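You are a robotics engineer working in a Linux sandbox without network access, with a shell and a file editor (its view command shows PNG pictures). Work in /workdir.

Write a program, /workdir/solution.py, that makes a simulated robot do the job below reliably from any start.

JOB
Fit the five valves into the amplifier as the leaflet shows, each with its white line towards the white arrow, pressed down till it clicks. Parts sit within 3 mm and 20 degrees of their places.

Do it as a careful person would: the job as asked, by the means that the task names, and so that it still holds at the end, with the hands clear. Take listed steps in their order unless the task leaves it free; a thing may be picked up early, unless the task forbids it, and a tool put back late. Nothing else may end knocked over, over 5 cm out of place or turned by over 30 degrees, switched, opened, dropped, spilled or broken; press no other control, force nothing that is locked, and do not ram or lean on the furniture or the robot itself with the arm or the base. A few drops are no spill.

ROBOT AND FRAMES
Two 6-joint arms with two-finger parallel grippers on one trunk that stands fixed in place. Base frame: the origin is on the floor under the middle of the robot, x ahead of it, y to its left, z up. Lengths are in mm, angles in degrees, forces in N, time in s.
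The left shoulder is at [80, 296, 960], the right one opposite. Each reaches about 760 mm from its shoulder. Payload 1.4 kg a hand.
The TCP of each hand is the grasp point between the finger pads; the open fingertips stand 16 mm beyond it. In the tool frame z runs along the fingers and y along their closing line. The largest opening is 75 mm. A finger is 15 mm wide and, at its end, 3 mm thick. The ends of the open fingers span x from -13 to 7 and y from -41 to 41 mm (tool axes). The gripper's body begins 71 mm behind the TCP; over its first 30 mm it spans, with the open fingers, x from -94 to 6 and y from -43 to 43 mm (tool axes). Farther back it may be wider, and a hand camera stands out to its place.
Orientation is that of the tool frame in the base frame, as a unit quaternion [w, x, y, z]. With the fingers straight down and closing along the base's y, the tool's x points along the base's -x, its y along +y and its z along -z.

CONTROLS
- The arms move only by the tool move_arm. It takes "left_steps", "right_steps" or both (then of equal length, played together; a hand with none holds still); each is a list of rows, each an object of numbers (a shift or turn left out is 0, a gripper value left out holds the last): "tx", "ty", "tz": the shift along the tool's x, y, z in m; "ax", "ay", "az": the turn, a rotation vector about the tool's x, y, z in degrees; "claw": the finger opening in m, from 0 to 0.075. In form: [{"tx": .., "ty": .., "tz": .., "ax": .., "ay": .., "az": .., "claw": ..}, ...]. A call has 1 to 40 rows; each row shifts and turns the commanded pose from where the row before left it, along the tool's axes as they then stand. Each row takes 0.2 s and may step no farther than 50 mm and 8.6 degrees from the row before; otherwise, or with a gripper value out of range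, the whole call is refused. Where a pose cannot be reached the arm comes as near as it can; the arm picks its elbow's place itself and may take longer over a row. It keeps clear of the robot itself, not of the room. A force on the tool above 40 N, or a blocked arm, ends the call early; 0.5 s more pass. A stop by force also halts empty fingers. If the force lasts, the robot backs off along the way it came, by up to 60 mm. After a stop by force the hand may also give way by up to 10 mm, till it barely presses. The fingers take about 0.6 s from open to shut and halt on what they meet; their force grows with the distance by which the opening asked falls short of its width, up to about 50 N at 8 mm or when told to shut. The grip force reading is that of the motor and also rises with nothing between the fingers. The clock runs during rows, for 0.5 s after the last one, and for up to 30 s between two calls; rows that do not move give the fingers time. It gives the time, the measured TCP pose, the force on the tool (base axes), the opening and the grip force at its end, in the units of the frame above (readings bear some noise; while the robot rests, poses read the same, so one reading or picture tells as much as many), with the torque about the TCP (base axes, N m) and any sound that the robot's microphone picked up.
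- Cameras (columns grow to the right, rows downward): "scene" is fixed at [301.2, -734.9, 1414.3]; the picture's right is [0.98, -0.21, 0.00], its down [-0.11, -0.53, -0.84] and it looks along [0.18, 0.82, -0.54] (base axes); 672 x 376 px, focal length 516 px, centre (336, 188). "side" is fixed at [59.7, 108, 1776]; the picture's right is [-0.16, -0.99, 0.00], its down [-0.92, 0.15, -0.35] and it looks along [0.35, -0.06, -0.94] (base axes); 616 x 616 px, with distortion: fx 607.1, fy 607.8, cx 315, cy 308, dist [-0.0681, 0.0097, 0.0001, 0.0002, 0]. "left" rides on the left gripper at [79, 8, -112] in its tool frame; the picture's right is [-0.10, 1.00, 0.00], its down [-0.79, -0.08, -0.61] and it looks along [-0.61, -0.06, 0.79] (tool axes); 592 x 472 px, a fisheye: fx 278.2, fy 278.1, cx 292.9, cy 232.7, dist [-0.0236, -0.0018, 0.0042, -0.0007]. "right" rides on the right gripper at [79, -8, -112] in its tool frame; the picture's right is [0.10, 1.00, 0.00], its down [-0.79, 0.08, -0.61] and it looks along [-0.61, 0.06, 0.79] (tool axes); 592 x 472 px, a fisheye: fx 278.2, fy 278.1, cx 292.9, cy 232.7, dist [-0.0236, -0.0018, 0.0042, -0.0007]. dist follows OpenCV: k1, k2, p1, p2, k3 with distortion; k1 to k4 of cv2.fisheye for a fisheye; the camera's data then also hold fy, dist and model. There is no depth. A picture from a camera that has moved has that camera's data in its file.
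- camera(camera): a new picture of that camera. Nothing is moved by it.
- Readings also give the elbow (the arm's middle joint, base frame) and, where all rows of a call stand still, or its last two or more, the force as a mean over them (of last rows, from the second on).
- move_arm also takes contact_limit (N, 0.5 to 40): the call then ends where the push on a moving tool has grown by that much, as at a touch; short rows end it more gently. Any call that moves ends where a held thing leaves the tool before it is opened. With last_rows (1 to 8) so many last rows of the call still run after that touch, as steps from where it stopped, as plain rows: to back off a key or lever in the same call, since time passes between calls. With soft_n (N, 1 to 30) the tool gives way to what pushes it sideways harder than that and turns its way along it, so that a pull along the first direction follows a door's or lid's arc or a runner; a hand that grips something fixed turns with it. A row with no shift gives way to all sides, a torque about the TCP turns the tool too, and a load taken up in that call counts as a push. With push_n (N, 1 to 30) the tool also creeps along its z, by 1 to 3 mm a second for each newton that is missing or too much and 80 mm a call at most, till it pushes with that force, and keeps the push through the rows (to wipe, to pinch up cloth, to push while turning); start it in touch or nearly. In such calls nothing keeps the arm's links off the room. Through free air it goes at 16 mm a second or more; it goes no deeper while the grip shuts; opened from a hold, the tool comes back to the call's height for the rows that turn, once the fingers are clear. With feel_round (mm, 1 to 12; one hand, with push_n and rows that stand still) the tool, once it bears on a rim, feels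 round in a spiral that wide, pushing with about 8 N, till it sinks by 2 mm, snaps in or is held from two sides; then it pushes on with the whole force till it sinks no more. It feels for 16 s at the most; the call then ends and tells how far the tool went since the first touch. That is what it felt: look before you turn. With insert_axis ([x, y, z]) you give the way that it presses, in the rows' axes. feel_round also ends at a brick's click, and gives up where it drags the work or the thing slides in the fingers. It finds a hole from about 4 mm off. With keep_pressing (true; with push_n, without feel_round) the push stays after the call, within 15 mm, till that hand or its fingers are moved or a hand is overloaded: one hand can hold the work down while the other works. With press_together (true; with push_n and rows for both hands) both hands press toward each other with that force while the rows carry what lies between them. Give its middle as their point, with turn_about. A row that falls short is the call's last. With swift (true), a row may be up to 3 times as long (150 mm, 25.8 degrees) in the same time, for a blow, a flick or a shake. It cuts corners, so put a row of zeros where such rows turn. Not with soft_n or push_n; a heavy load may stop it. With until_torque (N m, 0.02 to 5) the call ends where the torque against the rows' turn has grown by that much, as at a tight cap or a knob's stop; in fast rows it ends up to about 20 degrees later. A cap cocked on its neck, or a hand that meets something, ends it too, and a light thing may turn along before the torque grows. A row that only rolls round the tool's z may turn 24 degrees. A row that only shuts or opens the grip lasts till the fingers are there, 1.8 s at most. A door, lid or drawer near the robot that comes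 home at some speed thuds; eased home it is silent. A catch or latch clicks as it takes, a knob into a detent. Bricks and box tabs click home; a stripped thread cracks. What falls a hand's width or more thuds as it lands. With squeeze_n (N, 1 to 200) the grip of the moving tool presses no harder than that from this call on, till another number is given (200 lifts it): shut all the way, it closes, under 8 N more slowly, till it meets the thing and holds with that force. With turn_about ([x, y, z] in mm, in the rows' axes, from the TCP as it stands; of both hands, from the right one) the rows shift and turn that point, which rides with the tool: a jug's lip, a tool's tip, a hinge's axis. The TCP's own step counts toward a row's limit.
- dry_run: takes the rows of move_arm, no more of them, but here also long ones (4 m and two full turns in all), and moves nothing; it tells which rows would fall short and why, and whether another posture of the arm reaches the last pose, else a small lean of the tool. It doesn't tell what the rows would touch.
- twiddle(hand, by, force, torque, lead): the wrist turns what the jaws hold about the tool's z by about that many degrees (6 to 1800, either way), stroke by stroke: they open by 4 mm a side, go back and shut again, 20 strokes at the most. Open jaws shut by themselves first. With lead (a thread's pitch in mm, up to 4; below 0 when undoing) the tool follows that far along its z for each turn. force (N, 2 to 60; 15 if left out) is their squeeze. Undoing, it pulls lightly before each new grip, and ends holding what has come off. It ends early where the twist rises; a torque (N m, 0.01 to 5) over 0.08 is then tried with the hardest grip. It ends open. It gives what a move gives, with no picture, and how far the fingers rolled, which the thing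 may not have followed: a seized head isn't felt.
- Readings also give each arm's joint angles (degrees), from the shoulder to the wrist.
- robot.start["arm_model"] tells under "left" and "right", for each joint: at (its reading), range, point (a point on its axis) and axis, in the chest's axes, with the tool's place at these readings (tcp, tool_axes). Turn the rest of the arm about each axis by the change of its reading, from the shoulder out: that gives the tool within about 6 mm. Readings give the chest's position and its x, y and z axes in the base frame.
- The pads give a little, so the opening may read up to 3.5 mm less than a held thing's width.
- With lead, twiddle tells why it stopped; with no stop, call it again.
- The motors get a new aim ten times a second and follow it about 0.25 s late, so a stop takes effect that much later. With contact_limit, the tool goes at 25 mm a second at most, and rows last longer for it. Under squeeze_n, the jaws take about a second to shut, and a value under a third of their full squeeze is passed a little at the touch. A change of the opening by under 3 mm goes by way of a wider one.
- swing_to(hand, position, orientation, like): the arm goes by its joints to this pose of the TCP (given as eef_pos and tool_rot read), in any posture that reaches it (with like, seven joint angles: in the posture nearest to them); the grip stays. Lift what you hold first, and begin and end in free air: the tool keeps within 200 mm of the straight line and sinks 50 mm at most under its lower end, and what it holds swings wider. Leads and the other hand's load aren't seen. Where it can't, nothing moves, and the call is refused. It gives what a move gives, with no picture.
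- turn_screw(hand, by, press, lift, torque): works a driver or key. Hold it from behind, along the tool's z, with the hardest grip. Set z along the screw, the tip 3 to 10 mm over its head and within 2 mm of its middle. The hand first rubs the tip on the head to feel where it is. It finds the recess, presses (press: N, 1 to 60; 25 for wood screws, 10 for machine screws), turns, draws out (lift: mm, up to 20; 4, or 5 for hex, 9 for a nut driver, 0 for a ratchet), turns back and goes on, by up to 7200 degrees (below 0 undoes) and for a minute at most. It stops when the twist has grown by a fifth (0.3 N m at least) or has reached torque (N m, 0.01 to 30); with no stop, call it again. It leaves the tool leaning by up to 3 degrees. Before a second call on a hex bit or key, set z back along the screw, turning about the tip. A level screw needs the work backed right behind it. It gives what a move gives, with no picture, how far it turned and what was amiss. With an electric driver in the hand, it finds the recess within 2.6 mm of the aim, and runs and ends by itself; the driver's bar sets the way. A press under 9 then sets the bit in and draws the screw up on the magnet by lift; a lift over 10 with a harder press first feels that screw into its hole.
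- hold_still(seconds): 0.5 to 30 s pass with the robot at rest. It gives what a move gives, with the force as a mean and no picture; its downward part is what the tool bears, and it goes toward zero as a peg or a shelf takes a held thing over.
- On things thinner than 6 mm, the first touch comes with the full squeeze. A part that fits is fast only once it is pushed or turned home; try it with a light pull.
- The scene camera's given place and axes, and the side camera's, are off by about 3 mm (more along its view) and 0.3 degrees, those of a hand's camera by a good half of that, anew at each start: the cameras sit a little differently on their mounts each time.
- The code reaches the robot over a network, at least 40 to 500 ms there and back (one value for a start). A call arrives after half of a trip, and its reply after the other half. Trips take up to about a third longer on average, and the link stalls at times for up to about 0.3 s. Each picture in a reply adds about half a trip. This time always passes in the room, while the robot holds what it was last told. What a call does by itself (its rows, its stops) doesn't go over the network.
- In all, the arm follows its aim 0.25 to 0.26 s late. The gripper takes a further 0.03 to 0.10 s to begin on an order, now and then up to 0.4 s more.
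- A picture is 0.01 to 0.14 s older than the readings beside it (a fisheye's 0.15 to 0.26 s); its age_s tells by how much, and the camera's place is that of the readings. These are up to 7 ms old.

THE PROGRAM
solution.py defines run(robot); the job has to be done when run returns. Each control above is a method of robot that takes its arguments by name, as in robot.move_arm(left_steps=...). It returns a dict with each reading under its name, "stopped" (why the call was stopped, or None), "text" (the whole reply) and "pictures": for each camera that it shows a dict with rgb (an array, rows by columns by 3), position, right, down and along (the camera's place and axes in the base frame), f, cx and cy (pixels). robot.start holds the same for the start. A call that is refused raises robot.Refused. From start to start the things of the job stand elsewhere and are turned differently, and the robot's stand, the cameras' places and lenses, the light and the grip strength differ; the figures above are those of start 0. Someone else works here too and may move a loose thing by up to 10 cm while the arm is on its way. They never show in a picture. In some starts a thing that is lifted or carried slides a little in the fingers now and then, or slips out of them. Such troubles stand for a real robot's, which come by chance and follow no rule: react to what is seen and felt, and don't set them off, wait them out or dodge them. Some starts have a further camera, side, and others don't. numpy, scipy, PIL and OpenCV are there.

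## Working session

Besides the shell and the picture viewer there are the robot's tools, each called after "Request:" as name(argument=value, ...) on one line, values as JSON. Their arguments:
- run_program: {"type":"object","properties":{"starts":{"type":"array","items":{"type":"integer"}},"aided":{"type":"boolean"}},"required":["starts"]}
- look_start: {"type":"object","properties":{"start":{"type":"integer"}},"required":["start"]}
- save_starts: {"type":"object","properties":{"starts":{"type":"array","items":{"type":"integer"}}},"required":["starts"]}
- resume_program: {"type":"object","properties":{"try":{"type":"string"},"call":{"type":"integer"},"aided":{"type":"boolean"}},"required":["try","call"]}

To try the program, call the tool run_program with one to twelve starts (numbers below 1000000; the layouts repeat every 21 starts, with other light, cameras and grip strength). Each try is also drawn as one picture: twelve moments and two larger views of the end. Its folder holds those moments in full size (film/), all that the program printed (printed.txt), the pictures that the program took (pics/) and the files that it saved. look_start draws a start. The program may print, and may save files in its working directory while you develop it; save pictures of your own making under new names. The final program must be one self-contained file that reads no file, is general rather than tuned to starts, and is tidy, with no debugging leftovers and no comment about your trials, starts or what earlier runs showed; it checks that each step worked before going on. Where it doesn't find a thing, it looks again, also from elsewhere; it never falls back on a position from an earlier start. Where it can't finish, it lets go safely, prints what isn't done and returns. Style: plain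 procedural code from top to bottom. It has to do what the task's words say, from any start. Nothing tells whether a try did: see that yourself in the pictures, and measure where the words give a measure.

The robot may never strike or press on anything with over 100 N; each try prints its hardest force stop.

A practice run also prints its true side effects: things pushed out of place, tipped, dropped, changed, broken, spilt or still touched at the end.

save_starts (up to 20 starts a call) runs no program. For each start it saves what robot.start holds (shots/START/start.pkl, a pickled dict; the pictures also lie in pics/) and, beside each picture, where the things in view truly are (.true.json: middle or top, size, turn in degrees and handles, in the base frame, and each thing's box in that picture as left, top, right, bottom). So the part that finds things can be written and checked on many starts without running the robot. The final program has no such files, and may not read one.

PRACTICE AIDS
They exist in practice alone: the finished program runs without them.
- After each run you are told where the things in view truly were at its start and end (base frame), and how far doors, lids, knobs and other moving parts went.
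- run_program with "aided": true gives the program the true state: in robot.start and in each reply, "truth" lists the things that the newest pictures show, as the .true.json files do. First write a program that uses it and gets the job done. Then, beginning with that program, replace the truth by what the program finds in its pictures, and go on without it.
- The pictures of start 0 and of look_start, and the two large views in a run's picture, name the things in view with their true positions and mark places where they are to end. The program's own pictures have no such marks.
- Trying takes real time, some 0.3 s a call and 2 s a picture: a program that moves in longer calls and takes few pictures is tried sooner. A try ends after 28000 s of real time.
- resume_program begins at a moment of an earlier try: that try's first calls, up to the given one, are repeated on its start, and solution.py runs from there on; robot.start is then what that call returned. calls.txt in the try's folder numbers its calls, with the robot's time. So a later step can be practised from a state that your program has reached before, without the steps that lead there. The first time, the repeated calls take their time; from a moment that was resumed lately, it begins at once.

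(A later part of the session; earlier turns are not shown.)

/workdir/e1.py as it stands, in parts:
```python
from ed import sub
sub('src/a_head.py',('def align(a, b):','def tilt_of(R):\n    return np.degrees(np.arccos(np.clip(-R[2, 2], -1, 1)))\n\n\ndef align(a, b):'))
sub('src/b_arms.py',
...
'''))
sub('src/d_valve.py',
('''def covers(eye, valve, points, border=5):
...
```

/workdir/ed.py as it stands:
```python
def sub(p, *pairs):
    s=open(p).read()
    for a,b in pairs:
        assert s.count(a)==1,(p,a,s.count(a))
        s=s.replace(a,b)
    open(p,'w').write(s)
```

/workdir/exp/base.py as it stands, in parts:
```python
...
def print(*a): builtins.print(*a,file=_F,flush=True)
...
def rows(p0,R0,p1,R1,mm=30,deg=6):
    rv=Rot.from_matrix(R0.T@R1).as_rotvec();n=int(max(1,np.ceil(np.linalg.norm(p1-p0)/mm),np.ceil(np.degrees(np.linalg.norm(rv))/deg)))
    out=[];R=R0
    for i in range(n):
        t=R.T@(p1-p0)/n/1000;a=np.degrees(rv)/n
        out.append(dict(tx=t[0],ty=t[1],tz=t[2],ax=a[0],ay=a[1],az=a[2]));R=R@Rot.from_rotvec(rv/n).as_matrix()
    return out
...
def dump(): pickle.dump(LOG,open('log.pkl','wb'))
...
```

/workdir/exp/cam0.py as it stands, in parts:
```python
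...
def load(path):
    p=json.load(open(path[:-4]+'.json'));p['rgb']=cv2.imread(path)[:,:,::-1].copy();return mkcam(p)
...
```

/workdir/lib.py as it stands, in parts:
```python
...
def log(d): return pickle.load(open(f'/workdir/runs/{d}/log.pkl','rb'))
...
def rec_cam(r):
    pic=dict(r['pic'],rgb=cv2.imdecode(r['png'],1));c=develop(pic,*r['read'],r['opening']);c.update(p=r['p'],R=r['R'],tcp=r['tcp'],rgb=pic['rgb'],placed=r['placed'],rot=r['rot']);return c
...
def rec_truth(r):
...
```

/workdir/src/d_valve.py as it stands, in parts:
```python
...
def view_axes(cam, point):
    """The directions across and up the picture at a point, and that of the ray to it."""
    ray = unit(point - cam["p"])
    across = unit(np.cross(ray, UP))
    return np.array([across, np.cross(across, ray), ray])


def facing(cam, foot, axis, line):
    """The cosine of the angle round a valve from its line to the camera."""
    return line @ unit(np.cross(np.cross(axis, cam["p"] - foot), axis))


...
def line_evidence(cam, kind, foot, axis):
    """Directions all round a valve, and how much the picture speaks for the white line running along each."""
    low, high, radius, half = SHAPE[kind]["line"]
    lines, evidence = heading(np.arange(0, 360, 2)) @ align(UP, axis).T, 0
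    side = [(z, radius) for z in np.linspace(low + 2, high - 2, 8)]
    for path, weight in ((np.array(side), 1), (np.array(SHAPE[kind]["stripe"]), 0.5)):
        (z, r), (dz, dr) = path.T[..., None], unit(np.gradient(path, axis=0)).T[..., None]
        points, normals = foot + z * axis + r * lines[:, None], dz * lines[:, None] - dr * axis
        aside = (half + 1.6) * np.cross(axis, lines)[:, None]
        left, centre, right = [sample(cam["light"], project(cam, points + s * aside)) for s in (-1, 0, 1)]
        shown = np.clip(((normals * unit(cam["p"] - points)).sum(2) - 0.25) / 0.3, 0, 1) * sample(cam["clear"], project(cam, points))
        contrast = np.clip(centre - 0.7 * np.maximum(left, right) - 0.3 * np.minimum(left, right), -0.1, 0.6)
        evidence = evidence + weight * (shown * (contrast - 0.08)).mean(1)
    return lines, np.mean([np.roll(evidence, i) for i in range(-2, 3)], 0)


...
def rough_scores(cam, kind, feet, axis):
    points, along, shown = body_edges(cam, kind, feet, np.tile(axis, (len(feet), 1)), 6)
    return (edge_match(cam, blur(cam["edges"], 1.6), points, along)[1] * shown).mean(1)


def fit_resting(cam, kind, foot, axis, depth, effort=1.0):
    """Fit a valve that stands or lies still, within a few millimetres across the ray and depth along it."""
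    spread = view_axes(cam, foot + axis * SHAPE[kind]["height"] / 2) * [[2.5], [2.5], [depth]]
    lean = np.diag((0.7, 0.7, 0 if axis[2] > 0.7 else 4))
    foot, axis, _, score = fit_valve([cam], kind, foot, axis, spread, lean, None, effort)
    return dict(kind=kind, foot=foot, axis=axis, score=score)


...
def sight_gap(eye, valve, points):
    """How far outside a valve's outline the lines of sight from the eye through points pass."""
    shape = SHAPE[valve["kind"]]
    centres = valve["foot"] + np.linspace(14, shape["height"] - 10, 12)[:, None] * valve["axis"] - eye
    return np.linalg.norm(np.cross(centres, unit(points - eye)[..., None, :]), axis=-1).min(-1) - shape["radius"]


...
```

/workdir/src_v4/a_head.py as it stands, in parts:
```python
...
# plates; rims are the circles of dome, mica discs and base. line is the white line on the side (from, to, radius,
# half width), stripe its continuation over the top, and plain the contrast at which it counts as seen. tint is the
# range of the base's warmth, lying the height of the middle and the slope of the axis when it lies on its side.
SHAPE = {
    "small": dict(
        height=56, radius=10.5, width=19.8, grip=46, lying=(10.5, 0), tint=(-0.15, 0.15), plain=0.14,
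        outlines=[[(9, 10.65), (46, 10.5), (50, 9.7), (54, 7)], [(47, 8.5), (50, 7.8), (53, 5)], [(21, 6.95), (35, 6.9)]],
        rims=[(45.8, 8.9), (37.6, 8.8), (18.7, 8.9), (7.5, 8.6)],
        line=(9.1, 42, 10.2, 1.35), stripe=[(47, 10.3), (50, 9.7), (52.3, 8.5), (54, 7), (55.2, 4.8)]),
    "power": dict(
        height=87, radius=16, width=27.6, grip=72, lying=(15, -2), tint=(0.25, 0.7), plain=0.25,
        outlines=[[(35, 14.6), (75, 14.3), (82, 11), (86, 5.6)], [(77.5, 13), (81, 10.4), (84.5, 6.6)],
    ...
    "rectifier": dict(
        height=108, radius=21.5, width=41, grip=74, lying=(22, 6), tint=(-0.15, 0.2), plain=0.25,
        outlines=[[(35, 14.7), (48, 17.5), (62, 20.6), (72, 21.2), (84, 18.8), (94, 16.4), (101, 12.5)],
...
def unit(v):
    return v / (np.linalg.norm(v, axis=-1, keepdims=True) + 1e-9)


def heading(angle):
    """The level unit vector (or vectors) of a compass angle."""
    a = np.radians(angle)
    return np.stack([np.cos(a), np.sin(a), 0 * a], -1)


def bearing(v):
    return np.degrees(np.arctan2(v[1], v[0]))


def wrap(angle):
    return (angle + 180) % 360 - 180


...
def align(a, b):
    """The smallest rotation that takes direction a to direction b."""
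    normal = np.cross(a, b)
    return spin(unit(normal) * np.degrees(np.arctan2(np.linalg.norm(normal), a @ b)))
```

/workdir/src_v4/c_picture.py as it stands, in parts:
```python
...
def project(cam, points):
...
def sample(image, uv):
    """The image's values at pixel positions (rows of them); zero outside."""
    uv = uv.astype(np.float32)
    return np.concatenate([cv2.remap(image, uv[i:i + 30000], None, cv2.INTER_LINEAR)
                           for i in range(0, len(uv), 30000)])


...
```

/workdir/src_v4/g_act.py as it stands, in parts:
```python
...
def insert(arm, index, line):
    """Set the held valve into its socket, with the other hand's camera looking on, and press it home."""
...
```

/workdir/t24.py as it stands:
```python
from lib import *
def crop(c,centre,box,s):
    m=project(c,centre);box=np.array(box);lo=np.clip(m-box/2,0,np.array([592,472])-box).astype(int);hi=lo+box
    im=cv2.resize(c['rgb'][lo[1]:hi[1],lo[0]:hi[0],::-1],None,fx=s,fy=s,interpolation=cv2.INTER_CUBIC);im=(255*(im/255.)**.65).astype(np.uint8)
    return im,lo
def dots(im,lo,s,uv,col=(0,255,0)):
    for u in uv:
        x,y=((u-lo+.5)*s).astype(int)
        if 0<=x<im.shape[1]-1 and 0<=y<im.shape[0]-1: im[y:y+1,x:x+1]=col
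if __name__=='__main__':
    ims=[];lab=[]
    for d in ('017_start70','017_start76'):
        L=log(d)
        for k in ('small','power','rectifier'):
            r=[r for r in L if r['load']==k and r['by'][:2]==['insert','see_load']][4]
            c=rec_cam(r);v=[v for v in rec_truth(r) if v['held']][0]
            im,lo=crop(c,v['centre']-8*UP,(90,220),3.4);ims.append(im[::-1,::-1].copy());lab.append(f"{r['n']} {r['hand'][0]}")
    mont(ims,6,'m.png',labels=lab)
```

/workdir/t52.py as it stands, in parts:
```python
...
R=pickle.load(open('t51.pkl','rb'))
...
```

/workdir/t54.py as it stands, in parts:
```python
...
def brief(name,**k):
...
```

```bash
cd /workdir && cat > t55.py <<'EOF'
from t52 import *
from scipy.optimize import minimize
from scipy.special import logsumexp
NAMES='cmax cmin rough unsigned nrough warm const var dwarm level'.split()
def feats(cam,kind,foot,axis,gap=1.6,n=16):
    low, high, radius, half = SHAPE[kind]["line"]
    lines = heading(np.arange(0, 360, 2)) @ align(UP, axis).T;F=[]
    side = [(z, radius) for z in np.linspace(low + 2, high + 2, n)]
    for path in (np.array(side), np.array(SHAPE[kind]["stripe"])):
        (z, r), (dz, dr) = path.T[..., None], unit(np.gradient(path, axis=0)).T[..., None]
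        points, normals = foot + z * axis + r * lines[:, None], dz * lines[:, None] - dr * axis
        aside = (half + gap) * np.cross(axis, lines)[:, None]
        left, centre, right = [sample(cam["light"], project(cam, points + s * aside)) for s in (-1, 0, 1)]
        wl,w,wr=[sample(cam["warmth"], project(cam, points + s * aside)) for s in (-1, 0, 1)]
        shown = np.clip(((normals * unit(cam["p"] - points)).sum(2) - .25) / .3, 0, 1) * sample(cam["clear"], project(cam, points))
        ro=lambda a:np.minimum(np.abs(np.gradient(a,axis=1)),.3)
        lev=(shown*centre).sum()/(shown.sum()+1e-6)
        fs=[np.clip(centre-np.maximum(left,right),-.1,.6),np.clip(centre-np.minimum(left,right),-.1,.6),ro(centre),np.minimum(np.minimum(np.abs(centre-left),np.abs(centre-right)),.3),
            (ro(left)+ro(right))/2,np.abs(w),1+0*w,np.minimum(np.abs(centre-np.median(centre,1,keepdims=True)),.3),np.abs(w-np.median(w,1,keepdims=True)),np.clip(centre-lev,-.5,.8)]
        F+=[(shown*f).mean(1) for f in fs]
    F=np.array(F).T
    return lines,np.mean([np.roll(F,i,0) for i in range(-2,3)],0)
if __name__=='__main__':
    X=[];Y=[];M=[];E=[]
    for r in R:
        lines,F=feats(r['cam'],'small',r['foot'],r['axis']);e=wrap(bearing(lines.T)-bearing(r['line']));X.append(F);E.append(e)
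        M.append((facing(r['cam'],r['foot'],r['axis'],r['line']),-unit(r['foot']+28*r['axis']-r['cam']['p'])[2]))
    X=np.array(X);E=np.array(E);f,down=np.array(M).T;near=np.abs(E)<8;far=np.abs(E)>25
    W=np.where(f>.93,.3,1)
    def fit(use):
        Z=X[...,use]
        def loss(w):
            s=Z@w[:-1]*10+w[-1]
            pos=logsumexp(np.where(near,s,-np.inf),1);neg=logsumexp(np.where(far,s,-np.inf),1)
            vis=(f>.35)|(down>.85)
            L=(W*(vis*np.logaddexp(0,-pos)+3*np.logaddexp(0,neg))).sum()+.05*(w[:-1]**2).sum()
            gp=-(W*vis/(1+np.exp(pos)))[:,None]*np.where(near,np.exp(np.minimum(s-pos[:,None],0)),0);gn=(3*W/(1+np.exp(-neg)))[:,None]*np.where(far,np.exp(np.minimum(s-neg[:,None],0)),0)
            g=gp+gn
            return L,np.r_[10*np.einsum('na,nak->k',g,Z)+.1*w[:-1],g.sum()]
        o=minimize(loss,np.r_[np.zeros(len(use)),-5],jac=True,method='L-BFGS-B');w=o.x
        s=Z@w[:-1]*10+w[-1];m=s.max(1);e=E[np.arange(len(E)),s.argmax(1)]
        print('loss %.0f'%o.fun,{(NAMES[u%10]+('T' if u>=10 else '')):round(float(x),2) for u,x in zip(use,w)},round(w[-1],1))
        ss=np.sort(m[np.abs(e)>25])[::-1]
        for j in (0,3,10):
            ok=(m>ss[j])&(np.abs(e)<25);print('   th %.2f '%ss[j]+' '.join('%.2f'%(ok[(f>a)&(f<=b)&(down<.85)].mean()) for a,b in ((.3,.6),(.6,.8),(.8,.93),(.93,1.1)))+' top %.2f'%ok[down>=.85].mean(),'err %.1f'%np.sqrt(np.mean(e[ok]**2)))
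    fit(list(range(20)))
    fit([0,1,6,10,11,16])
    fit([0,1,2,6,10,11,12,16])
    fit([0,1,2,3,6,10,11,12,16])
    fit([0,1,2,4,6,10,11,12,14,16])
    fit([0,1,2,5,6,10,11,12,16])
    fit([0,1,2,3,4,5,6,10,11,12,16])
    fit([0,1,2,9,6,10,11,12,16,19])
EOF
time OMP_NUM_THREADS=1 python3 t55.py
```

```text
loss 847 {'cmax': 0.45, 'cmin': 0.03, 'rough': -3.77, 'unsigned': 5.61, 'nrough': -0.36, 'warm': -0.37, 'const': -0.12, 'var': -0.04, 'dwarm': -6.45, 'level': 1.37, 'cmaxT': -0.19, 'cminT': -0.16, 'roughT': -1.66, 'unsignedT': 1.25, 'nroughT': -0.51, 'warmT': -2.91, 'constT': 0.55, 'varT': -0.53, 'dwarmT': -2.23, 'levelT': 1.13} -9.1
   th 5.15 0.06 0.62 0.63 0.92 top 0.19 err 2.9
   th 3.44 0.15 0.73 0.71 0.96 top 0.19 err 3.0
   th 1.24 0.33 0.82 0.81 0.98 top 0.26 err 3.1
loss 1419 {'cmax': 0.62, 'cmin': 3.04, 'const': -0.75, 'cmaxT': 0.0, 'cminT': 1.1, 'constT': 0.15} -8.7
   th 3.53 0.00 0.35 0.49 0.83 top 0.19 err 2.4
   th 2.13 0.01 0.47 0.61 0.89 top 0.19 err 2.5
   th 0.19 0.09 0.64 0.76 0.94 top 0.21 err 2.6
loss 1146 {'cmax': 0.98, 'cmin': 2.36, 'rough': -6.4, 'const': -0.03, 'cmaxT': 0.24, 'cminT': 1.21, 'roughT': -2.69, 'constT': 0.36} -8.8
   th 4.82 0.01 0.45 0.62 0.85 top 0.19 err 2.4
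   th 4.06 0.02 0.52 0.67 0.90 top 0.19 err 2.4
   th 0.31 0.24 0.79 0.86 0.98 top 0.28 err 2.7
loss 1070 {'cmax': 0.23, 'cmin': 1.41, 'rough': -6.77, 'unsigned': 4.63, 'const': -0.29, 'cmaxT': 0.39, 'cminT': 1.18, 'roughT': -2.93, 'constT': 0.38} -8.8
   th 6.10 0.00 0.37 0.53 0.84 top 0.19 err 2.5
   th 5.65 0.00 0.40 0.56 0.86 top 0.19 err 2.5
   th -0.02 0.28 0.84 0.89 0.98 top 0.28 err 2.9
loss 1144 {'cmax': 1.0, 'cmin': 2.35, 'rough': -6.53, 'nrough': 0.47, 'const': -0.05, 'cmaxT': 0.19, 'cminT': 1.23, 'roughT': -2.58, 'nroughT': -0.58, 'constT': 0.42} -8.8
   th 5.04 0.00 0.42 0.60 0.84 top 0.19 err 2.4
   th 4.29 0.02 0.49 0.66 0.89 top 0.19 err 2.4
   th 0.26 0.26 0.78 0.87 0.98 top 0.23 err 2.8
loss 1145 {'cmax': 0.94, 'cmin': 2.39, 'rough': -6.19, 'warm': -0.8, 'const': -0.0, 'cmaxT': 0.23, 'cminT': 1.2, 'roughT': -2.74, 'constT': 0.36} -8.8
   th 4.72 0.02 0.46 0.61 0.84 top 0.19 err 2.3
   th 3.96 0.03 0.54 0.67 0.89 top 0.19 err 2.4
   th 0.06 0.27 0.82 0.87 0.98 top 0.28 err 2.8
loss 1062 {'cmax': 0.31, 'cmin': 1.39, 'rough': -5.77, 'unsigned': 5.02, 'nrough': -2.71, 'warm': -0.27, 'const': -0.15, 'cmaxT': 0.38, 'cminT': 1.24, 'roughT': -2.79, 'constT': 0.34} -8.8
   th 5.94 0.00 0.41 0.55 0.85 top 0.19 err 2.5
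   th 5.60 0.01 0.41 0.56 0.86 top 0.19 err 2.5
   th 0.55 0.28 0.82 0.82 0.98 top 0.28 err 3.0
loss 999 {'cmax': 1.29, 'cmin': 1.46, 'rough': -5.0, 'level': 0.88, 'const': 0.06, 'cmaxT': -0.35, 'cminT': 0.3, 'roughT': -2.49, 'constT': 0.43, 'levelT': 1.05} -9.0
   th 4.24 0.04 0.53 0.62 0.89 top 0.19 err 2.7
   th 3.10 0.10 0.63 0.71 0.92 top 0.19 err 2.7
   th 1.64 0.23 0.73 0.78 0.95 top 0.21 err 2.7
real	0m38.723s
user	0m36.691s
sys	0m1.961s
```

```bash
cd /workdir && cat > t56.py <<'EOF'
from t54 import *
for k in (dict(rough=1.5,bias=0),dict(rough=1.5,bias=0,mix=.5),dict(rough=2,bias=0,mix=.5),dict(rough=2,bias=0,mix=.7),dict(rough=3,bias=-.04,mix=.5),dict(rough=2,bias=0,mix=.7,rcap=.15),dict(rough=2,bias=0,mix=.7,top=.3),dict(rough=2,bias=0,mix=.7,edge=.1),dict(rough=2,bias=0,mix=.7,gap=1.1),dict(rough=2,bias=0,mix=.7,n=8)):
    A=brief('',**k);f,t,w,e,m,down=A.T
    print('     ',[(int(i),R[i]['d'][-3:],round(m[i],2),round(f[i],1)) for i in np.argsort(-m*(np.abs(e)>25))[:9]])
EOF
time OMP_NUM_THREADS=1 python3 t56.py | sed 's/np.float64//g'
```

```text
{'rough': 1.5, 'bias': 0}
   th 0.195 0.01 0.54 0.68 0.93 top 0.21
   th 0.083 0.25 0.80 0.84 0.98 top 0.60
   th 0.045 0.45 0.85 0.88 0.99 top 0.72 | w99 0.052
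      [(269, '115', (0.2), (0.9)), (286, '115', (0.17), (0.9)), (302, '115', (0.1), (0.9)), (341, '115', (0.08), (0.9)), (1702, '202', (0.08), (0.4)), (1043, '179', (0.07), (0.9)), (1109, '179', (0.06), (0.9)), (1618, '198', (0.06), (0.7)), (173, '105', (0.06), (1.0))]
{'rough': 1.5, 'bias': 0, 'mix': 0.5}
   th 0.243 0.02 0.60 0.76 0.93 top 0.21
   th 0.190 0.10 0.73 0.81 0.96 top 0.26
   th 0.141 0.21 0.81 0.89 0.98 top 0.35 | w99 0.129
      [(269, '115', (0.24), (0.9)), (286, '115', (0.21), (0.9)), (183, '105', (0.19), (1.0)), (175, '105', (0.19), (1.0)), (184, '105', (0.18), (1.0)), (181, '105', (0.18), (1.0)), (180, '105', (0.17), (1.0)), (341, '115', (0.16), (0.9)), (182, '105', (0.16), (1.0))]
{'rough': 2, 'bias': 0, 'mix': 0.5}
   th 0.169 0.10 0.70 0.79 0.95 top 0.28
   th 0.153 0.10 0.74 0.81 0.95 top 0.28
   th 0.110 0.23 0.81 0.88 0.98 top 0.44 | w99 0.102
      [(269, '115', (0.17), (0.9)), (183, '105', (0.17), (1.0)), (175, '105', (0.16), (1.0)), (184, '105', (0.15), (1.0)), (181, '105', (0.15), (1.0)), (180, '105', (0.15), (1.0)), (286, '115', (0.14), (0.9)), (182, '105', (0.13), (1.0)), (177, '105', (0.12), (1.0))]
{'rough': 2, 'bias': 0, 'mix': 0.7}
   th 0.121 0.08 0.66 0.75 0.95 top 0.37
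   th 0.079 0.21 0.75 0.81 0.97 top 0.56
   th 0.028 0.47 0.82 0.85 0.98 top 0.74 | w99 0.034
      [(269, '115', (0.12), (0.9)), (286, '115', (0.09), (0.9)), (302, '115', (0.09), (0.9)), (1702, '202', (0.08), (0.4)), (1043, '179', (0.05), (0.9)), (1109, '179', (0.04), (0.9)), (341, '115', (0.04), (0.9)), (1896, '209', (0.04), (0.7)), (173, '105', (0.03), (1.0))]
{'rough': 3, 'bias': -0.04, 'mix': 0.5}
   th 0.180 0.06 0.65 0.76 0.87 top 0.23
   th 0.151 0.11 0.71 0.79 0.92 top 0.28
   th 0.076 0.30 0.82 0.87 0.97 top 0.51 | w99 0.076
      [(183, '105', (0.18), (1.0)), (175, '105', (0.17), (1.0)), (184, '105', (0.16), (1.0)), (180, '105', (0.15), (1.0)), (181, '105', (0.15), (1.0)), (302, '115', (0.13), (0.9)), (182, '105', (0.12), (1.0)), (177, '105', (0.12), (1.0)), (174, '105', (0.11), (1.0))]
{'rough': 2, 'bias': 0, 'mix': 0.7, 'rcap': 0.15}
   th 0.238 0.00 0.42 0.53 0.86 top 0.19
   th 0.090 0.19 0.74 0.81 0.97 top 0.53
   th 0.042 0.42 0.82 0.85 0.98 top 0.70 | w99 0.052
      [(269, '115', (0.24), (0.9)), (286, '115', (0.21), (0.9)), (302, '115', (0.09), (0.9)), (341, '115', (0.09), (0.9)), (1120, '179', (0.08), (0.9)), (1702, '202', (0.08), (0.4)), (1898, '209', (0.05), (0.7)), (1043, '179', (0.05), (0.9)), (173, '105', (0.05), (1.0))]
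{'rough': 2, 'bias': 0, 'mix': 0.7, 'top': 0.3}
   th 0.168 0.00 0.49 0.64 0.94 top 0.19
   th 0.057 0.23 0.77 0.85 0.98 top 0.49
   th 0.028 0.41 0.84 0.88 0.99 top 0.70 | w99 0.041
      [(269, '115', (0.17), (0.9)), (286, '115', (0.14), (0.9)), (302, '115', (0.08), (0.9)), (341, '115', (0.06), (0.9)), (1043, '179', (0.06), (0.9)), (1109, '179', (0.05), (0.9)), (1702, '202', (0.05), (0.4)), (173, '105', (0.05), (1.0)), (166, '105', (0.04), (1.0))]
{'rough': 2, 'bias': 0, 'mix': 0.7, 'edge': 0.1}
   th 0.136 0.14 0.69 0.72 0.94 top 0.37
   th 0.056 0.40 0.80 0.83 0.97 top 0.65
   th 0.023 0.52 0.84 0.85 0.98 top 0.74 | w99 0.044
      [(302, '115', (0.14), (0.9)), (1702, '202', (0.1), (0.4)), (269, '115', (0.1), (0.9)), (286, '115', (0.06), (0.9)), (1896, '209', (0.04), (0.7)), (346, '115', (0.03), (0.9)), (166, '105', (0.03), (1.0)), (1846, '208', (0.03), (0.4)), (1618, '198', (0.02), (0.7))]
{'rough': 2, 'bias': 0, 'mix': 0.7, 'gap': 1.1}
   th 0.064 0.10 0.67 0.80 0.96 top 0.53
   th 0.049 0.15 0.70 0.82 0.97 top 0.58
   th 0.006 0.45 0.80 0.87 0.98 top 0.77 | w99 0.016
      [(269, '115', (0.06), (0.9)), (1702, '202', (0.06), (0.4)), (302, '115', (0.05), (0.9)), (286, '115', (0.05), (0.9)), (1896, '209', (0.03), (0.7)), (1618, '198', (0.02), (0.7)), (1898, '209', (0.02), (0.7)), (355, '115', (0.01), (0.7)), (1883, '209', (0.01), (0.6))]
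{'rough': 2, 'bias': 0, 'mix': 0.7, 'n': 8}
   th 0.196 0.00 0.45 0.53 0.79 top 0.19
   th 0.066 0.23 0.72 0.76 0.95 top 0.60
   th 0.024 0.43 0.79 0.81 0.97 top 0.77 | w99 0.031
      [(269, '115', (0.2), (0.9)), (286, '115', (0.15), (0.9)), (1702, '202', (0.08), (0.4)), (341, '115', (0.07), (0.9)), (302, '115', (0.04), (0.9)), (1896, '209', (0.04), (0.7)), (346, '115', (0.03), (0.9)), (173, '105', (0.03), (1.0)), (1898, '209', (0.03), (0.7))]
real	0m54.994s
user	0m54.026s
sys	0m0.890s
```

```bash
cd /workdir && cat > t57.py <<'EOF'
from t24 import *
from multiprocessing import Pool
def work(d):
    try: L=log(d)
    except Exception: return []
    out=[]
    for i,r in enumerate(L):
        if not r['amp'] or r.get('trueamp') is None or 'survey' in r['by'] or 'find_amp' in r['by'] or 'sits_home' in r['by']: continue
        T=[v for v in rec_truth(r) if v['kind']!='small' and np.linalg.norm(v['centre']-r['p'])<330 and v['tilt']<20]
        T=[v for v in T if (v['held'] and i%2) or (v['foot'][2]<765 and 'see_load' not in r['by'])]
        if not T: continue
        c=rec_cam(r)
        for v in T:
            k=v['kind']
            if sample(c['clear'],project(c,v['foot']+np.array([12,25,38])[:,None]*UP)[None]).min()<.99: continue
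            if any(sight_gap(c['p'],o,v['foot']+22*UP)<12 and np.linalg.norm(o['centre']-c['p'])<np.linalg.norm(v['centre']-c['p'])-5 for o in rec_truth(r)): continue
            nx=next((x for x in L[i+1:i+4] if x['hand']==r['hand']),None)
            if v['held'] and (nx is None or nx['grasp'] is None): continue
            if v['held']:
                f,a,l=nx['grasp'];foot=r['tcp']+r['rot']@f;axis=r['rot']@a;score=.5
            else:
                across,up,ray=view_axes(c,v['centre'])
                sh=np.array([a*across+b*up for a in range(-12,13,2) for b in range(-8,9,2)])
                s=rough_scores(c,k,v['foot']+sh,UP);j=(s-.0015*np.linalg.norm(sh,axis=1)).argmax()
                f=fit_resting(c,k,v['foot']+sh[j],UP,3,.4);foot,axis,score=f['foot'],f['axis'],f['score']
            if score<.33: continue
            m=project(c,foot+SHAPE[k]['height']/2*axis);lo=np.clip(m-(70,130),0,np.array([592,472])-(140,260)).astype(int)
            cc={k:c[k] for k in ('p','R','k','f')};cc['c']=c['c']-lo
            for q in ('light','clear','rgb'): cc[q]=c[q][lo[1]:lo[1]+260,lo[0]:lo[0]+140].copy()
            out.append(dict(d=d,n=r['n'],kind=k,by=r['by'],cam=cc,foot=foot,axis=axis,line=v['line'],score=score,held=v['held'],dist=np.linalg.norm(v['centre']-r['p'])))
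    return out
if __name__=='__main__':
    import os
    D=sorted(d for d in os.listdir('runs') if d[:3] in ('022','023','024','025','026'))
    R=sum(Pool(2).map(work,D,1),[]);print(len(R));pickle.dump(R,open('t57.pkl','wb'))
EOF
time OMP_NUM_THREADS=1 timeout 570 python3 t57.py
```

```text
1942
real	2m55.071s
user	5m15.722s
sys	0m13.992s
```

```bash
cd /workdir && cat > t58.py <<'EOF'
from t24 import *
SETS={'small':pickle.load(open('t51.pkl','rb')),'big':pickle.load(open('t57.pkl','rb'))}
def make(n=16,gap=1.6,bias=0,top=.5,rough=0,mix=.7,edge=.25,ext=4):
  def fn(cam, kind, foot, axis):
    low, high, radius, half = SHAPE[kind]["line"]
    lines, evidence = heading(np.arange(0, 360, 2)) @ align(UP, axis).T, 0
    side = [(z, radius) for z in np.linspace(low + 2, high - 2 +(ext if kind=='small' else 0), n)]
    for path, weight in ((np.array(side), 1), (np.array(SHAPE[kind]["stripe"]), top)):
        (z, r), (dz, dr) = path.T[..., None], unit(np.gradient(path, axis=0)).T[..., None]
        points, normals = foot + z * axis + r * lines[:, None], dz * lines[:, None] - dr * axis
        aside = (half + gap) * np.cross(axis, lines)[:, None]
        left, centre, right = [sample(cam["light"], project(cam, points + s * aside)) for s in (-1, 0, 1)]
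        shown = np.clip(((normals * unit(cam["p"] - points)).sum(2) - edge) / .3, 0, 1) * sample(cam["clear"], project(cam, points))
        contrast = np.clip(centre - mix * np.maximum(left, right) - (1-mix) * np.minimum(left, right), -.1, .6)
        contrast = contrast - rough*np.minimum(np.abs(np.gradient(centre,axis=1)),.3)
        evidence = evidence + weight * (shown * (contrast - bias)).mean(1)
    return lines, np.mean([np.roll(evidence, i) for i in range(-2, 3)], 0)
  return fn
def brief(S,ths,**k):
    fn=make(**k);rows=[];R=SETS[S]
    for r in R:
        lines,ev=fn(r['cam'],r.get('kind','small'),r['foot'],r['axis'])
        ray=unit(r['foot']+28*r['axis']-r['cam']['p'])
        rows.append((facing(r['cam'],r['foot'],r['axis'],r['line']),wrap(bearing(lines[ev.argmax()])-bearing(r['line'])),ev.max(),-ray[2]))
    A=np.array(rows);f,e,m,down=A.T;out=S+str(k)
    for th in ths:
        ok=(m>th)&(np.abs(e)<25);out+='\n   th %.3f false %2d | '%(th,((m>th)&(np.abs(e)>25)).sum())+' '.join('%.2f'%(ok[(f>a)&(f<=b)&(down<.85)].mean()) for a,b in ((.3,.6),(.6,.75),(.75,.93),(.93,1.1)))+' top %.2f'%ok[down>=.85].mean()+' err %.1f'%np.sqrt(np.mean(e[ok]**2))
    print(out);print('     ',[(int(i),R[i]['d'][-3:],round(float(m[i]),2),round(float(f[i]),1)) for i in np.argsort(-m*(np.abs(e)>25))[:7]],flush=True);return A
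if __name__=='__main__':
    brief('big',(.15,.25),n=8,bias=.08,ext=0)
    brief('big',(.1,.15,.2,.25),rough=2,gap=1.1)
    brief('big',(.1,.15,.2,.25),rough=2,gap=1.3,edge=.15)
    brief('small',(.14,),n=8,bias=.08,ext=0)
    brief('small',(.03,.05,.07),rough=2,gap=1.1)
    brief('small',(.03,.05,.07),rough=2,gap=1.1,ext=0)
    brief('small',(.03,.05,.07),rough=2,gap=1.3,edge=.15,ext=0)
    brief('small',(.03,.05,.07),rough=2,gap=1.1,edge=.15,ext=0)
EOF
time OMP_NUM_THREADS=1 python3 t58.py
```

```text
big{'n': 8, 'bias': 0.08, 'ext': 0}
   th 0.150 false 25 | 0.01 0.58 1.00 1.00 top 0.46 err 3.4
   th 0.250 false  1 | 0.01 0.31 0.98 1.00 top 0.07 err 1.8
      [(737, '179', 0.26, 0.3), (736, '179', 0.25, 0.2), (735, '179', 0.24, 0.3), (329, '136', 0.21, 0.4), (432, '171', 0.21, 0.0), (1803, '208', 0.21, -0.7), (412, '170', 0.21, 0.1)]
big{'rough': 2, 'gap': 1.1}
   th 0.100 false 30 | 0.02 0.50 1.00 1.00 top 0.39 err 3.2
   th 0.150 false  7 | 0.01 0.37 1.00 1.00 top 0.24 err 2.7
   th 0.200 false  3 | 0.01 0.20 0.98 1.00 top 0.13 err 2.1
   th 0.250 false  0 | 0.00 0.13 0.94 1.00 top 0.07 err 1.8
      [(737, '179', 0.22, 0.3), (735, '179', 0.21, 0.3), (736, '179', 0.21, 0.2), (432, '171', 0.16, 0.0), (1803, '208', 0.16, -0.7), (329, '136', 0.16, 0.4), (412, '170', 0.15, 0.1)]
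big{'rough': 2, 'gap': 1.3, 'edge': 0.15}
   th 0.100 false 38 | 0.07 0.78 1.00 1.00 top 0.50 err 3.7
   th 0.150 false 10 | 0.05 0.66 1.00 1.00 top 0.30 err 3.0
   th 0.200 false  3 | 0.03 0.51 0.99 1.00 top 0.18 err 2.5
   th 0.250 false  0 | 0.01 0.35 0.99 1.00 top 0.07 err 1.8
      [(737, '179', 0.25, 0.3), (735, '179', 0.24, 0.3), (736, '179', 0.24, 0.2), (432, '171', 0.17, 0.0), (1803, '208', 0.17, -0.7), (412, '170', 0.16, 0.1), (734, '179', 0.16, 0.3)]
small{'n': 8, 'bias': 0.08, 'ext': 0}
   th 0.140 false 12 | 0.08 0.61 0.80 0.97 top 0.42 err 3.1
      [(269, '115', 0.32, 0.9), (286, '115', 0.32, 0.9), (1120, '179', 0.18, 0.9), (1122, '179', 0.18, 0.9), (1118, '179', 0.17, 0.9), (1046, '179', 0.16, 1.0), (1011, '179', 0.16, 0.8)]
small{'rough': 2, 'gap': 1.1}
   th 0.030 false  5 | 0.21 0.70 0.83 0.97 top 0.63 err 3.2
   th 0.050 false  2 | 0.14 0.64 0.81 0.97 top 0.58 err 3.0
   th 0.070 false  0 | 0.09 0.58 0.78 0.96 top 0.53 err 2.9
      [(269, '115', 0.06, 0.9), (1702, '202', 0.06, 0.4), (302, '115', 0.05, 0.9), (286, '115', 0.05, 0.9), (1896, '209', 0.03, 0.7), (1618, '198', 0.02, 0.7), (1898, '209', 0.02, 0.7)]
small{'rough': 2, 'gap': 1.1, 'ext': 0}
   th 0.030 false  6 | 0.23 0.70 0.85 0.98 top 0.63 err 3.2
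   th 0.050 false  3 | 0.15 0.65 0.83 0.97 top 0.58 err 3.0
   th 0.070 false  2 | 0.09 0.60 0.80 0.97 top 0.53 err 2.9
      [(269, '115', 0.16, 0.9), (286, '115', 0.13, 0.9), (1702, '202', 0.06, 0.4), (302, '115', 0.04, 0.9), (1618, '198', 0.03, 0.7), (1896, '209', 0.03, 0.7), (1109, '179', 0.02, 0.9)]
small{'rough': 2, 'gap': 1.3, 'edge': 0.15, 'ext': 0}
   th 0.030 false  7 | 0.39 0.76 0.86 0.98 top 0.70 err 3.5
   th 0.050 false  4 | 0.27 0.73 0.85 0.98 top 0.63 err 3.3
   th 0.070 false  4 | 0.20 0.70 0.82 0.97 top 0.56 err 3.2
      [(269, '115', 0.17, 0.9), (286, '115', 0.13, 0.9), (302, '115', 0.09, 0.9), (1702, '202', 0.08, 0.4), (341, '115', 0.05, 0.9), (1618, '198', 0.04, 0.7), (1896, '209', 0.04, 0.7)]
small{'rough': 2, 'gap': 1.1, 'edge': 0.15, 'ext': 0}
   th 0.030 false  5 | 0.27 0.73 0.85 0.97 top 0.65 err 3.3
   th 0.050 false  4 | 0.20 0.68 0.82 0.97 top 0.58 err 3.2
   th 0.070 false  3 | 0.14 0.65 0.80 0.97 top 0.53 err 3.1
      [(269, '115', 0.14, 0.9), (286, '115', 0.11, 0.9), (1702, '202', 0.07, 0.4), (302, '115', 0.06, 0.9), (1896, '209', 0.03, 0.7), (1618, '198', 0.03, 0.7), (355, '115', 0.02, 0.7)]
real	0m40.255s
user	0m38.287s
sys	0m1.775s
```

```bash
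cd /workdir && cat > t59.py <<'EOF'
from t58 import *
fn=make(rough=2,gap=1.2,edge=.15)
brief('small',(.03,.05,.07),rough=2,gap=1.2,edge=.15)
brief('big',(.2,.25),rough=2,gap=1.2,edge=.15)
T=[];Wr=[];info=[]
for i,r in enumerate(SETS['small']):
    if not r['held']: continue
    lines,ev=fn(r['cam'],'small',r['foot'],r['axis']);e=np.abs(wrap(bearing(lines.T)-bearing(r['line'])))
    f=facing(r['cam'],r['foot'],r['axis'],r['line'])
    if f>.6: T.append((f,ev[e<8].max()));info.append((i,r['d'][-3:],r['n']))
    for j in range(0,180,5):
        if e[j]>30 and facing(r['cam'],r['foot'],r['axis'],lines[j])>.75: Wr.append(np.roll(ev,4-j)[:9].max())
T=np.array(T)
for a,b in ((.6,.75),(.75,.9),(.9,1.1)):
    s=T[(T[:,0]>a)&(T[:,0]<=b),1];print(a,len(s),np.quantile(s,[0,.01,.03,.1,.25,.5]).round(3).tolist())
print('wrong',np.quantile(Wr,[.25,.5,.75,.9,.97,.99,1]).round(3).tolist())
print([(info[i],round(float(T[i,0]),2),round(float(T[i,1]),2)) for i in np.argsort(T[:,1]+10*(T[:,0]<.75))[:30]])
EOF
time OMP_NUM_THREADS=1 python3 t59.py
```

```text
small{'rough': 2, 'gap': 1.2, 'edge': 0.15}
   th 0.030 false  5 | 0.33 0.75 0.84 0.97 top 0.70 err 3.4
   th 0.050 false  3 | 0.21 0.71 0.82 0.97 top 0.60 err 3.2
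   th 0.070 false  2 | 0.17 0.66 0.80 0.96 top 0.56 err 3.1
      [(302, '115', 0.08, 0.9), (1702, '202', 0.08, 0.4), (269, '115', 0.06, 0.9), (1896, '209', 0.03, 0.7), (286, '115', 0.03, 0.9), (1618, '198', 0.02, 0.7), (355, '115', 0.02, 0.7)]
big{'rough': 2, 'gap': 1.2, 'edge': 0.15}
   th 0.200 false  3 | 0.02 0.47 0.99 1.00 top 0.16 err 2.4
   th 0.250 false  0 | 0.01 0.28 0.98 1.00 top 0.07 err 1.8
      [(737, '179', 0.23, 0.3), (735, '179', 0.23, 0.3), (736, '179', 0.22, 0.2), (432, '171', 0.16, 0.0), (1803, '208', 0.16, -0.7), (412, '170', 0.15, 0.1), (757, '179', 0.15, -0.1)]
0.6 87 [-0.151, -0.117, -0.108, -0.077, 0.005, 0.184]
0.75 78 [-0.373, -0.226, -0.104, 0.003, 0.145, 0.219]
0.9 643 [-0.094, 0.063, 0.103, 0.168, 0.223, 0.298]
wrong [-0.26, -0.209, -0.164, -0.129, -0.091, -0.062, 0.052]
[((346, '115', 82), 0.87, -0.37), ((1936, '209', 88), 0.86, -0.18), ((1498, '196', 40), 0.85, -0.14), ((611, '136', 74), 0.99, -0.09), ((351, '115', 115), 0.98, -0.07), ((350, '115', 114), 0.98, -0.03), ((1756, '203', 33), 0.8, -0.01), ((1328, '186', 197), 0.93, -0.01), ((1237, '186', 17), 0.78, -0.01), ((1938, '209', 90), 0.86, -0.0), ((1759, '203', 39), 0.79, -0.0), ((1819, '206', 17), 0.88, 0.0), ((1937, '209', 89), 0.86, 0.0), ((1791, '205', 34), 1.0, 0.02), ((1821, '206', 19), 0.88, 0.03), ((967, '174', 78), 1.0, 0.03), ((756, '171', 47), 0.87, 0.04), ((757, '171', 48), 0.87, 0.06), ((1168, '183', 41), 1.0, 0.06), ((959, '174', 62), 1.0, 0.06), ((1454, '186', 32), 0.93, 0.07), ((418, '126', 62), 1.0, 0.07), ((1709, '202', 18), 0.86, 0.07), ((64, '105', 81), 0.94, 0.07), ((1868, '208', 32), 0.99, 0.08), ((1501, '196', 46), 0.83, 0.08), ((1529, '197', 33), 0.97, 0.09), ((960, '174', 64), 1.0, 0.09), ((1836, '206', 44), 0.94, 0.09), ((706, '170', 37), 1.0, 0.09)]
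real	0m20.645s
user	0m14.320s
sys	0m6.195s
```

```bash
cd /workdir && cat > t60.py <<'EOF'
from t58 import *
for name,fn,pl in (('old',make(n=8,bias=.08,ext=0),(.14,.25)),('new',make(rough=2,gap=1.2,edge=.15),(.08,.25))):
  for wt,ws,pen in ((1,.3,.15),(1,.3,0),(1,1,0),(1,1,.15),(1,.5,.05)):
    out=[]
    for S,p in zip(SETS,pl):
        H={};res={'top':[],'side':[]}
        for r in SETS[S]:
            if r['held'] or 'inspect' not in r['by']: continue
            lines,ev=fn(r['cam'],r.get('kind','small'),r['foot'],r['axis']);ray=unit(r['foot']+28*r['axis']-r['cam']['p'])
            key=(r['d'],tuple((r['foot'][:2]/40).round()),round(bearing(r['line'])/10));top=ray[2]<-.85
            if ev.max()>p: continue
            H[key]=H.get(key,0)+(wt if top else ws)*ev-pen*np.maximum(-lines@ray,.4)
            res['top' if top else 'side'].append(abs(wrap(bearing(lines[H[key].argmax()])-bearing(r['line']))))
        out+=[(S,k,len(v),'%.2f %.2f'%(np.mean(np.array(v)<25),np.mean(np.array(v)<50))) for k,v in res.items()]
    print(name,wt,ws,pen,out)
EOF
time OMP_NUM_THREADS=1 python3 t60.py
```

```text
old 1 0.3 0.15 [('small', 'top', 24, '0.62 0.75'), ('small', 'side', 86, '0.85 0.86'), ('big', 'top', 83, '0.76 0.88'), ('big', 'side', 260, '0.42 0.70')]
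old 1 0.3 0 [('small', 'top', 24, '0.62 0.75'), ('small', 'side', 86, '0.80 0.81'), ('big', 'top', 83, '0.75 0.87'), ('big', 'side', 260, '0.36 0.56')]
old 1 1 0 [('small', 'top', 24, '0.67 0.79'), ('small', 'side', 86, '0.80 0.81'), ('big', 'top', 83, '0.71 0.87'), ('big', 'side', 260, '0.35 0.55')]
old 1 1 0.15 [('small', 'top', 24, '0.67 0.79'), ('small', 'side', 86, '0.88 0.90'), ('big', 'top', 83, '0.73 0.89'), ('big', 'side', 260, '0.41 0.64')]
old 1 0.5 0.05 [('small', 'top', 24, '0.62 0.79'), ('small', 'side', 86, '0.87 0.88'), ('big', 'top', 83, '0.75 0.88'), ('big', 'side', 260, '0.39 0.61')]
new 1 0.3 0.15 [('small', 'top', 19, '0.68 0.74'), ('small', 'side', 84, '0.49 0.49'), ('big', 'top', 82, '0.78 0.93'), ('big', 'side', 257, '0.44 0.66')]
new 1 0.3 0 [('small', 'top', 19, '0.68 0.74'), ('small', 'side', 84, '0.64 0.64'), ('big', 'top', 82, '0.78 0.93'), ('big', 'side', 257, '0.42 0.62')]
new 1 1 0 [('small', 'top', 19, '0.68 0.74'), ('small', 'side', 84, '0.63 0.63'), ('big', 'top', 82, '0.72 0.87'), ('big', 'side', 257, '0.41 0.61')]
new 1 1 0.15 [('small', 'top', 19, '0.68 0.74'), ('small', 'side', 84, '0.57 0.57'), ('big', 'top', 82, '0.72 0.87'), ('big', 'side', 257, '0.43 0.64')]
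new 1 0.5 0.05 [('small', 'top', 19, '0.68 0.74'), ('small', 'side', 84, '0.58 0.58'), ('big', 'top', 82, '0.77 0.93'), ('big', 'side', 257, '0.42 0.62')]
real	0m20.963s
user	0m15.152s
sys	0m5.666s
```

```bash
cd /workdir && cat > t60.py <<'EOF'
from t58 import *
for name,fn,pl in (('new',make(rough=2,gap=1.2,edge=.15),(.08,.25)),('b-.05',make(rough=2,gap=1.2,edge=.15,bias=-.05),(.13,.3)),('b-.1',make(rough=2,gap=1.2,edge=.15,bias=-.1),(.18,.36)),('r1',make(rough=1.2,gap=1.2,edge=.15,bias=0),(.12,.28))):
  D={}
  for S,p in zip(SETS,pl):
    D[S]=[]
    for r in SETS[S]:
        if r['held'] or 'inspect' not in r['by']: continue
        lines,ev=fn(r['cam'],r.get('kind','small'),r['foot'],r['axis']);ray=unit(r['foot']+28*r['axis']-r['cam']['p'])
        D[S].append((r,lines,ev,ray,p))
  for wt,ws,pen,lo in ((1,.3,.15,.4),(1,.3,0,0),(1,.3,-.03,0),(1,.3,-.06,0),(1,1,-.1,0),(1,.5,-.08,-.2)):
    out=[]
    for S in SETS:
        H={};res={'top':[],'side':[]}
        for r,lines,ev,ray,p in D[S]:
            key=(r['d'],tuple((r['foot'][:2]/40).round()),round(bearing(r['line'])/10));top=ray[2]<-.85
            H[key]=H.get(key,0)+(wt if top else ws)*ev-pen*np.maximum(-lines@ray,lo)
            res['top' if top else 'side'].append(abs(wrap(bearing(lines[(ev if ev.max()>p else H[key]).argmax()])-bearing(r['line']))))
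        out+=['%s %s %d %.2f %.2f |'%(S,k,len(v),np.mean(np.array(v)<25),np.mean(np.array(v)<50)) for k,v in res.items()]
    print(name,wt,ws,pen,*out)
EOF
time OMP_NUM_THREADS=1 python3 t60.py; python3 - <<'EOF'
import os;os.environ['OMP_NUM_THREADS']='1'
import sys;sys.path.insert(0,'/workdir');os.chdir('/workdir')
from t58 import *
brief('small',(.11,.13,.15),rough=2,gap=1.2,edge=.15,bias=-.05)
brief('small',(.16,.18,.2),rough=2,gap=1.2,edge=.15,bias=-.1)
brief('big',(.27,.3,.33),rough=2,gap=1.2,edge=.15,bias=-.05)
EOF
```

```text
new 1 0.3 0.15 small top 41 0.83 0.85 | small side 204 0.83 0.83 | big top 88 0.80 0.93 | big side 347 0.61 0.76 |
new 1 0.3 0 small top 41 0.85 0.88 | small side 204 0.91 0.91 | big top 88 0.80 0.93 | big side 347 0.59 0.74 |
new 1 0.3 -0.03 small top 41 0.85 0.88 | small side 204 0.94 0.94 | big top 88 0.80 0.93 | big side 347 0.58 0.70 |
new 1 0.3 -0.06 small top 41 0.85 0.88 | small side 204 0.97 0.97 | big top 88 0.80 0.93 | big side 347 0.53 0.61 |
new 1 1 -0.1 small top 41 0.90 0.93 | small side 204 0.95 0.95 | big top 88 0.76 0.90 | big side 347 0.57 0.69 |
new 1 0.5 -0.08 small top 41 0.90 0.93 | small side 204 0.98 0.99 | big top 88 0.76 0.88 | big side 347 0.53 0.60 |
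b-.05 1 0.3 0.15 small top 41 0.83 0.85 | small side 204 0.91 0.91 | big top 88 0.80 0.93 | big side 347 0.65 0.80 |
b-.05 1 0.3 0 small top 41 0.85 0.88 | small side 204 0.93 0.93 | big top 88 0.80 0.93 | big side 347 0.58 0.72 |
b-.05 1 0.3 -0.03 small top 41 0.85 0.88 | small side 204 0.97 0.97 | big top 88 0.80 0.92 | big side 347 0.54 0.61 |
b-.05 1 0.3 -0.06 small top 41 0.85 0.88 | small side 204 0.96 0.97 | big top 88 0.77 0.85 | big side 347 0.48 0.52 |
b-.05 1 1 -0.1 small top 41 0.90 0.93 | small side 204 0.98 0.98 | big top 88 0.70 0.83 | big side 347 0.53 0.60 |
b-.05 1 0.5 -0.08 small top 41 0.90 0.95 | small side 204 0.96 0.97 | big top 88 0.72 0.76 | big side 347 0.47 0.50 |
b-.1 1 0.3 0.15 small top 41 0.85 0.88 | small side 204 0.96 0.96 | big top 88 0.80 0.92 | big side 347 0.66 0.81 |
b-.1 1 0.3 0 small top 41 0.85 0.88 | small side 204 0.97 0.97 | big top 88 0.80 0.91 | big side 347 0.54 0.63 |
b-.1 1 0.3 -0.03 small top 41 0.90 0.95 | small side 204 0.96 0.97 | big top 88 0.76 0.85 | big side 347 0.47 0.53 |
b-.1 1 0.3 -0.06 small top 41 0.90 0.95 | small side 204 0.94 0.95 | big top 88 0.69 0.75 | big side 347 0.44 0.47 |
b-.1 1 1 -0.1 small top 41 0.90 0.95 | small side 204 0.97 0.98 | big top 88 0.56 0.61 | big side 347 0.46 0.51 |
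b-.1 1 0.5 -0.08 small top 41 0.90 0.93 | small side 204 0.95 0.96 | big top 88 0.60 0.64 | big side 347 0.44 0.46 |
r1 1 0.3 0.15 small top 41 0.88 0.88 | small side 204 0.92 0.92 | big top 88 0.80 0.93 | big side 347 0.63 0.82 |
r1 1 0.3 0 small top 41 0.90 0.90 | small side 204 0.94 0.94 | big top 88 0.78 0.92 | big side 347 0.59 0.76 |
r1 1 0.3 -0.03 small top 41 0.90 0.90 | small side 204 0.97 0.98 | big top 88 0.77 0.90 | big side 347 0.54 0.64 |
r1 1 0.3 -0.06 small top 41 0.95 0.98 | small side 204 0.94 0.94 | big top 88 0.77 0.86 | big side 347 0.48 0.50 |
r1 1 1 -0.1 small top 41 0.93 0.93 | small side 204 0.98 0.98 | big top 88 0.75 0.84 | big side 347 0.53 0.63 |
r1 1 0.5 -0.08 small top 41 0.88 0.90 | small side 204 0.94 0.95 | big top 88 0.73 0.76 | big side 347 0.48 0.49 |
small{'rough': 2, 'gap': 1.2, 'edge': 0.15, 'bias': -0.05}
   th 0.110 false  2 | 0.20 0.71 0.84 0.97 top 0.51 err 3.2
   th 0.130 false  1 | 0.17 0.67 0.81 0.97 top 0.42 err 3.0
   th 0.150 false  0 | 0.11 0.63 0.78 0.96 top 0.33 err 3.0
      [(302, '115', 0.14, 0.9), (269, '115', 0.12, 0.9), (286, '115', 0.1, 0.9), (1702, '202', 0.09, 0.4), (1618, '198', 0.07, 0.7), (183, '105', 0.06, 1.0), (175, '105', 0.06, 1.0)]
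small{'rough': 2, 'gap': 1.2, 'edge': 0.15, 'bias': -0.1}
   th 0.160 false  3 | 0.21 0.74 0.87 0.98 top 0.40 err 3.1
   th 0.180 false  2 | 0.18 0.69 0.84 0.97 top 0.33 err 3.1
   th 0.200 false  0 | 0.13 0.66 0.80 0.97 top 0.28 err 2.9
      [(302, '115', 0.19, 0.9), (269, '115', 0.19, 0.9), (286, '115', 0.16, 0.9), (1618, '198', 0.14, 0.7), (183, '105', 0.14, 1.0), (175, '105', 0.14, 1.0), (184, '105', 0.13, 1.0)]
big{'rough': 2, 'gap': 1.2, 'edge': 0.15, 'bias': -0.05}
   th 0.270 false  3 | 0.01 0.46 0.99 1.00 top 0.08 err 1.9
   th 0.300 false  0 | 0.01 0.34 0.99 1.00 top 0.03 err 1.7
   th 0.330 false  0 | 0.01 0.25 0.98 1.00 top 0.02 err 1.6
      [(737, '179', 0.28, 0.3), (735, '179', 0.28, 0.3), (736, '179', 0.27, 0.2), (432, '171', 0.23, 0.0), (1803, '208', 0.23, -0.7), (734, '179', 0.21, 0.3), (821, '179', 0.21, -0.5)]
real	0m14.018s
user	0m8.199s
sys	0m5.701s
```

```bash
cd /workdir && python3 - <<'EOF'
from ed import sub
sub('src/a_head.py',("tint=(-0.15, 0.15), plain=0.14","tint=(-0.15, 0.15), plain=0.19"),("tint=(0.25, 0.7), plain=0.25","tint=(0.25, 0.7), plain=0.35"),("tint=(-0.15, 0.2), plain=0.25","tint=(-0.15, 0.2), plain=0.35"),
 ("line=(9.1, 42, 10.2, 1.35)","line=(9.1, 45, 10.2, 1.35)"),("and plain the contrast at which it counts as seen","and plain the evidence at which it counts as seen"))
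sub('src/d_valve.py',('''"""Directions all round a valve, and how much the picture speaks for the white line running along each."""''',
 '''"""Directions all round a valve, and how much the picture speaks for the white line running along each.
    The line is brighter than what is beside it and, unlike a glint or a gap between the plates, even all along."""'''),
 ("np.linspace(low + 2, high - 2, 8)]","np.linspace(low + 2, high - 1.5, 16)]"),("(half + 1.6)","(half + 1.2)"),("sum(2) - 0.25) / 0.3","sum(2) - 0.15) / 0.3"),
 ("""        evidence = evidence + weight * (shown * (contrast - 0.08)).mean(1)""",
  """        unevenness = np.minimum(np.abs(np.gradient(centre, axis=1)), 0.3)
        evidence = evidence + weight * (shown * (0.1 + contrast - 2 * unevenness)).mean(1)"""))
EOF
cat > t59.py <<'EOF'
from t58 import *
for S,R in SETS.items():
  T=[];Wr=[];A=[]
  for i,r in enumerate(R):
    k=r.get('kind','small');lines,ev=line_evidence(r['cam'],k,r['foot'],r['axis']);e=np.abs(wrap(bearing(lines.T)-bearing(r['line'])))
    f=facing(r['cam'],r['foot'],r['axis'],r['line']);A.append((f,ev.max()-SHAPE[k]['plain'],e[ev.argmax()]))
    if not r['held']: continue
    if f>.6: T.append((f,ev[e<11].max()))
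    for j in range(0,180,5):
        if e[j]>30 and facing(r['cam'],r['foot'],r['axis'],lines[j])>.75: Wr.append(np.roll(ev,5-j)[:11].max())
  T=np.array(T);f,m,e=np.array(A).T
  print(S,'false',np.sort(m[e>25])[::-1][:6].round(2).tolist(),'recall',[round(float(((m>0)&(e<25))[(f>a)&(f<=b)].mean()),2) for a,b in ((.3,.6),(.6,.75),(.75,.93),(.93,1.1))])
  for a,b in ((.6,.75),(.75,.9),(.9,1.1)):
    s=T[(T[:,0]>a)&(T[:,0]<=b),1];print(a,len(s),np.quantile(s,[0,.01,.03,.1,.25,.5]).round(3).tolist())
  print('wrong',np.quantile(Wr,[.25,.5,.75,.9,.97,.99,1]).round(3).tolist())
EOF
OMP_NUM_THREADS=1 python3 t59.py
```

```text
small false [0.03, -0.0, -0.04, -0.04, -0.06, -0.06] recall [0.16, 0.66, 0.82, 0.97]
0.6 87 [-0.052, -0.033, -0.019, 0.008, 0.089, 0.275]
0.75 78 [-0.23, -0.084, -0.0, 0.153, 0.24, 0.346]
0.9 643 [0.059, 0.209, 0.246, 0.316, 0.376, 0.447]
wrong [-0.122, -0.073, -0.031, 0.004, 0.038, 0.066, 0.15]
big false [-0.01, -0.03, -0.03, -0.05, -0.05, -0.07] recall [0.01, 0.37, 0.97, 1.0]
0.6 19 [0.039, 0.068, 0.126, 0.266, 0.333, 0.358]
0.75 27 [0.434, 0.435, 0.438, 0.477, 0.536, 0.581]
0.9 264 [0.497, 0.524, 0.554, 0.583, 0.631, 0.672]
wrong [-0.088, -0.043, 0.01, 0.054, 0.095, 0.124, 0.235]
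```

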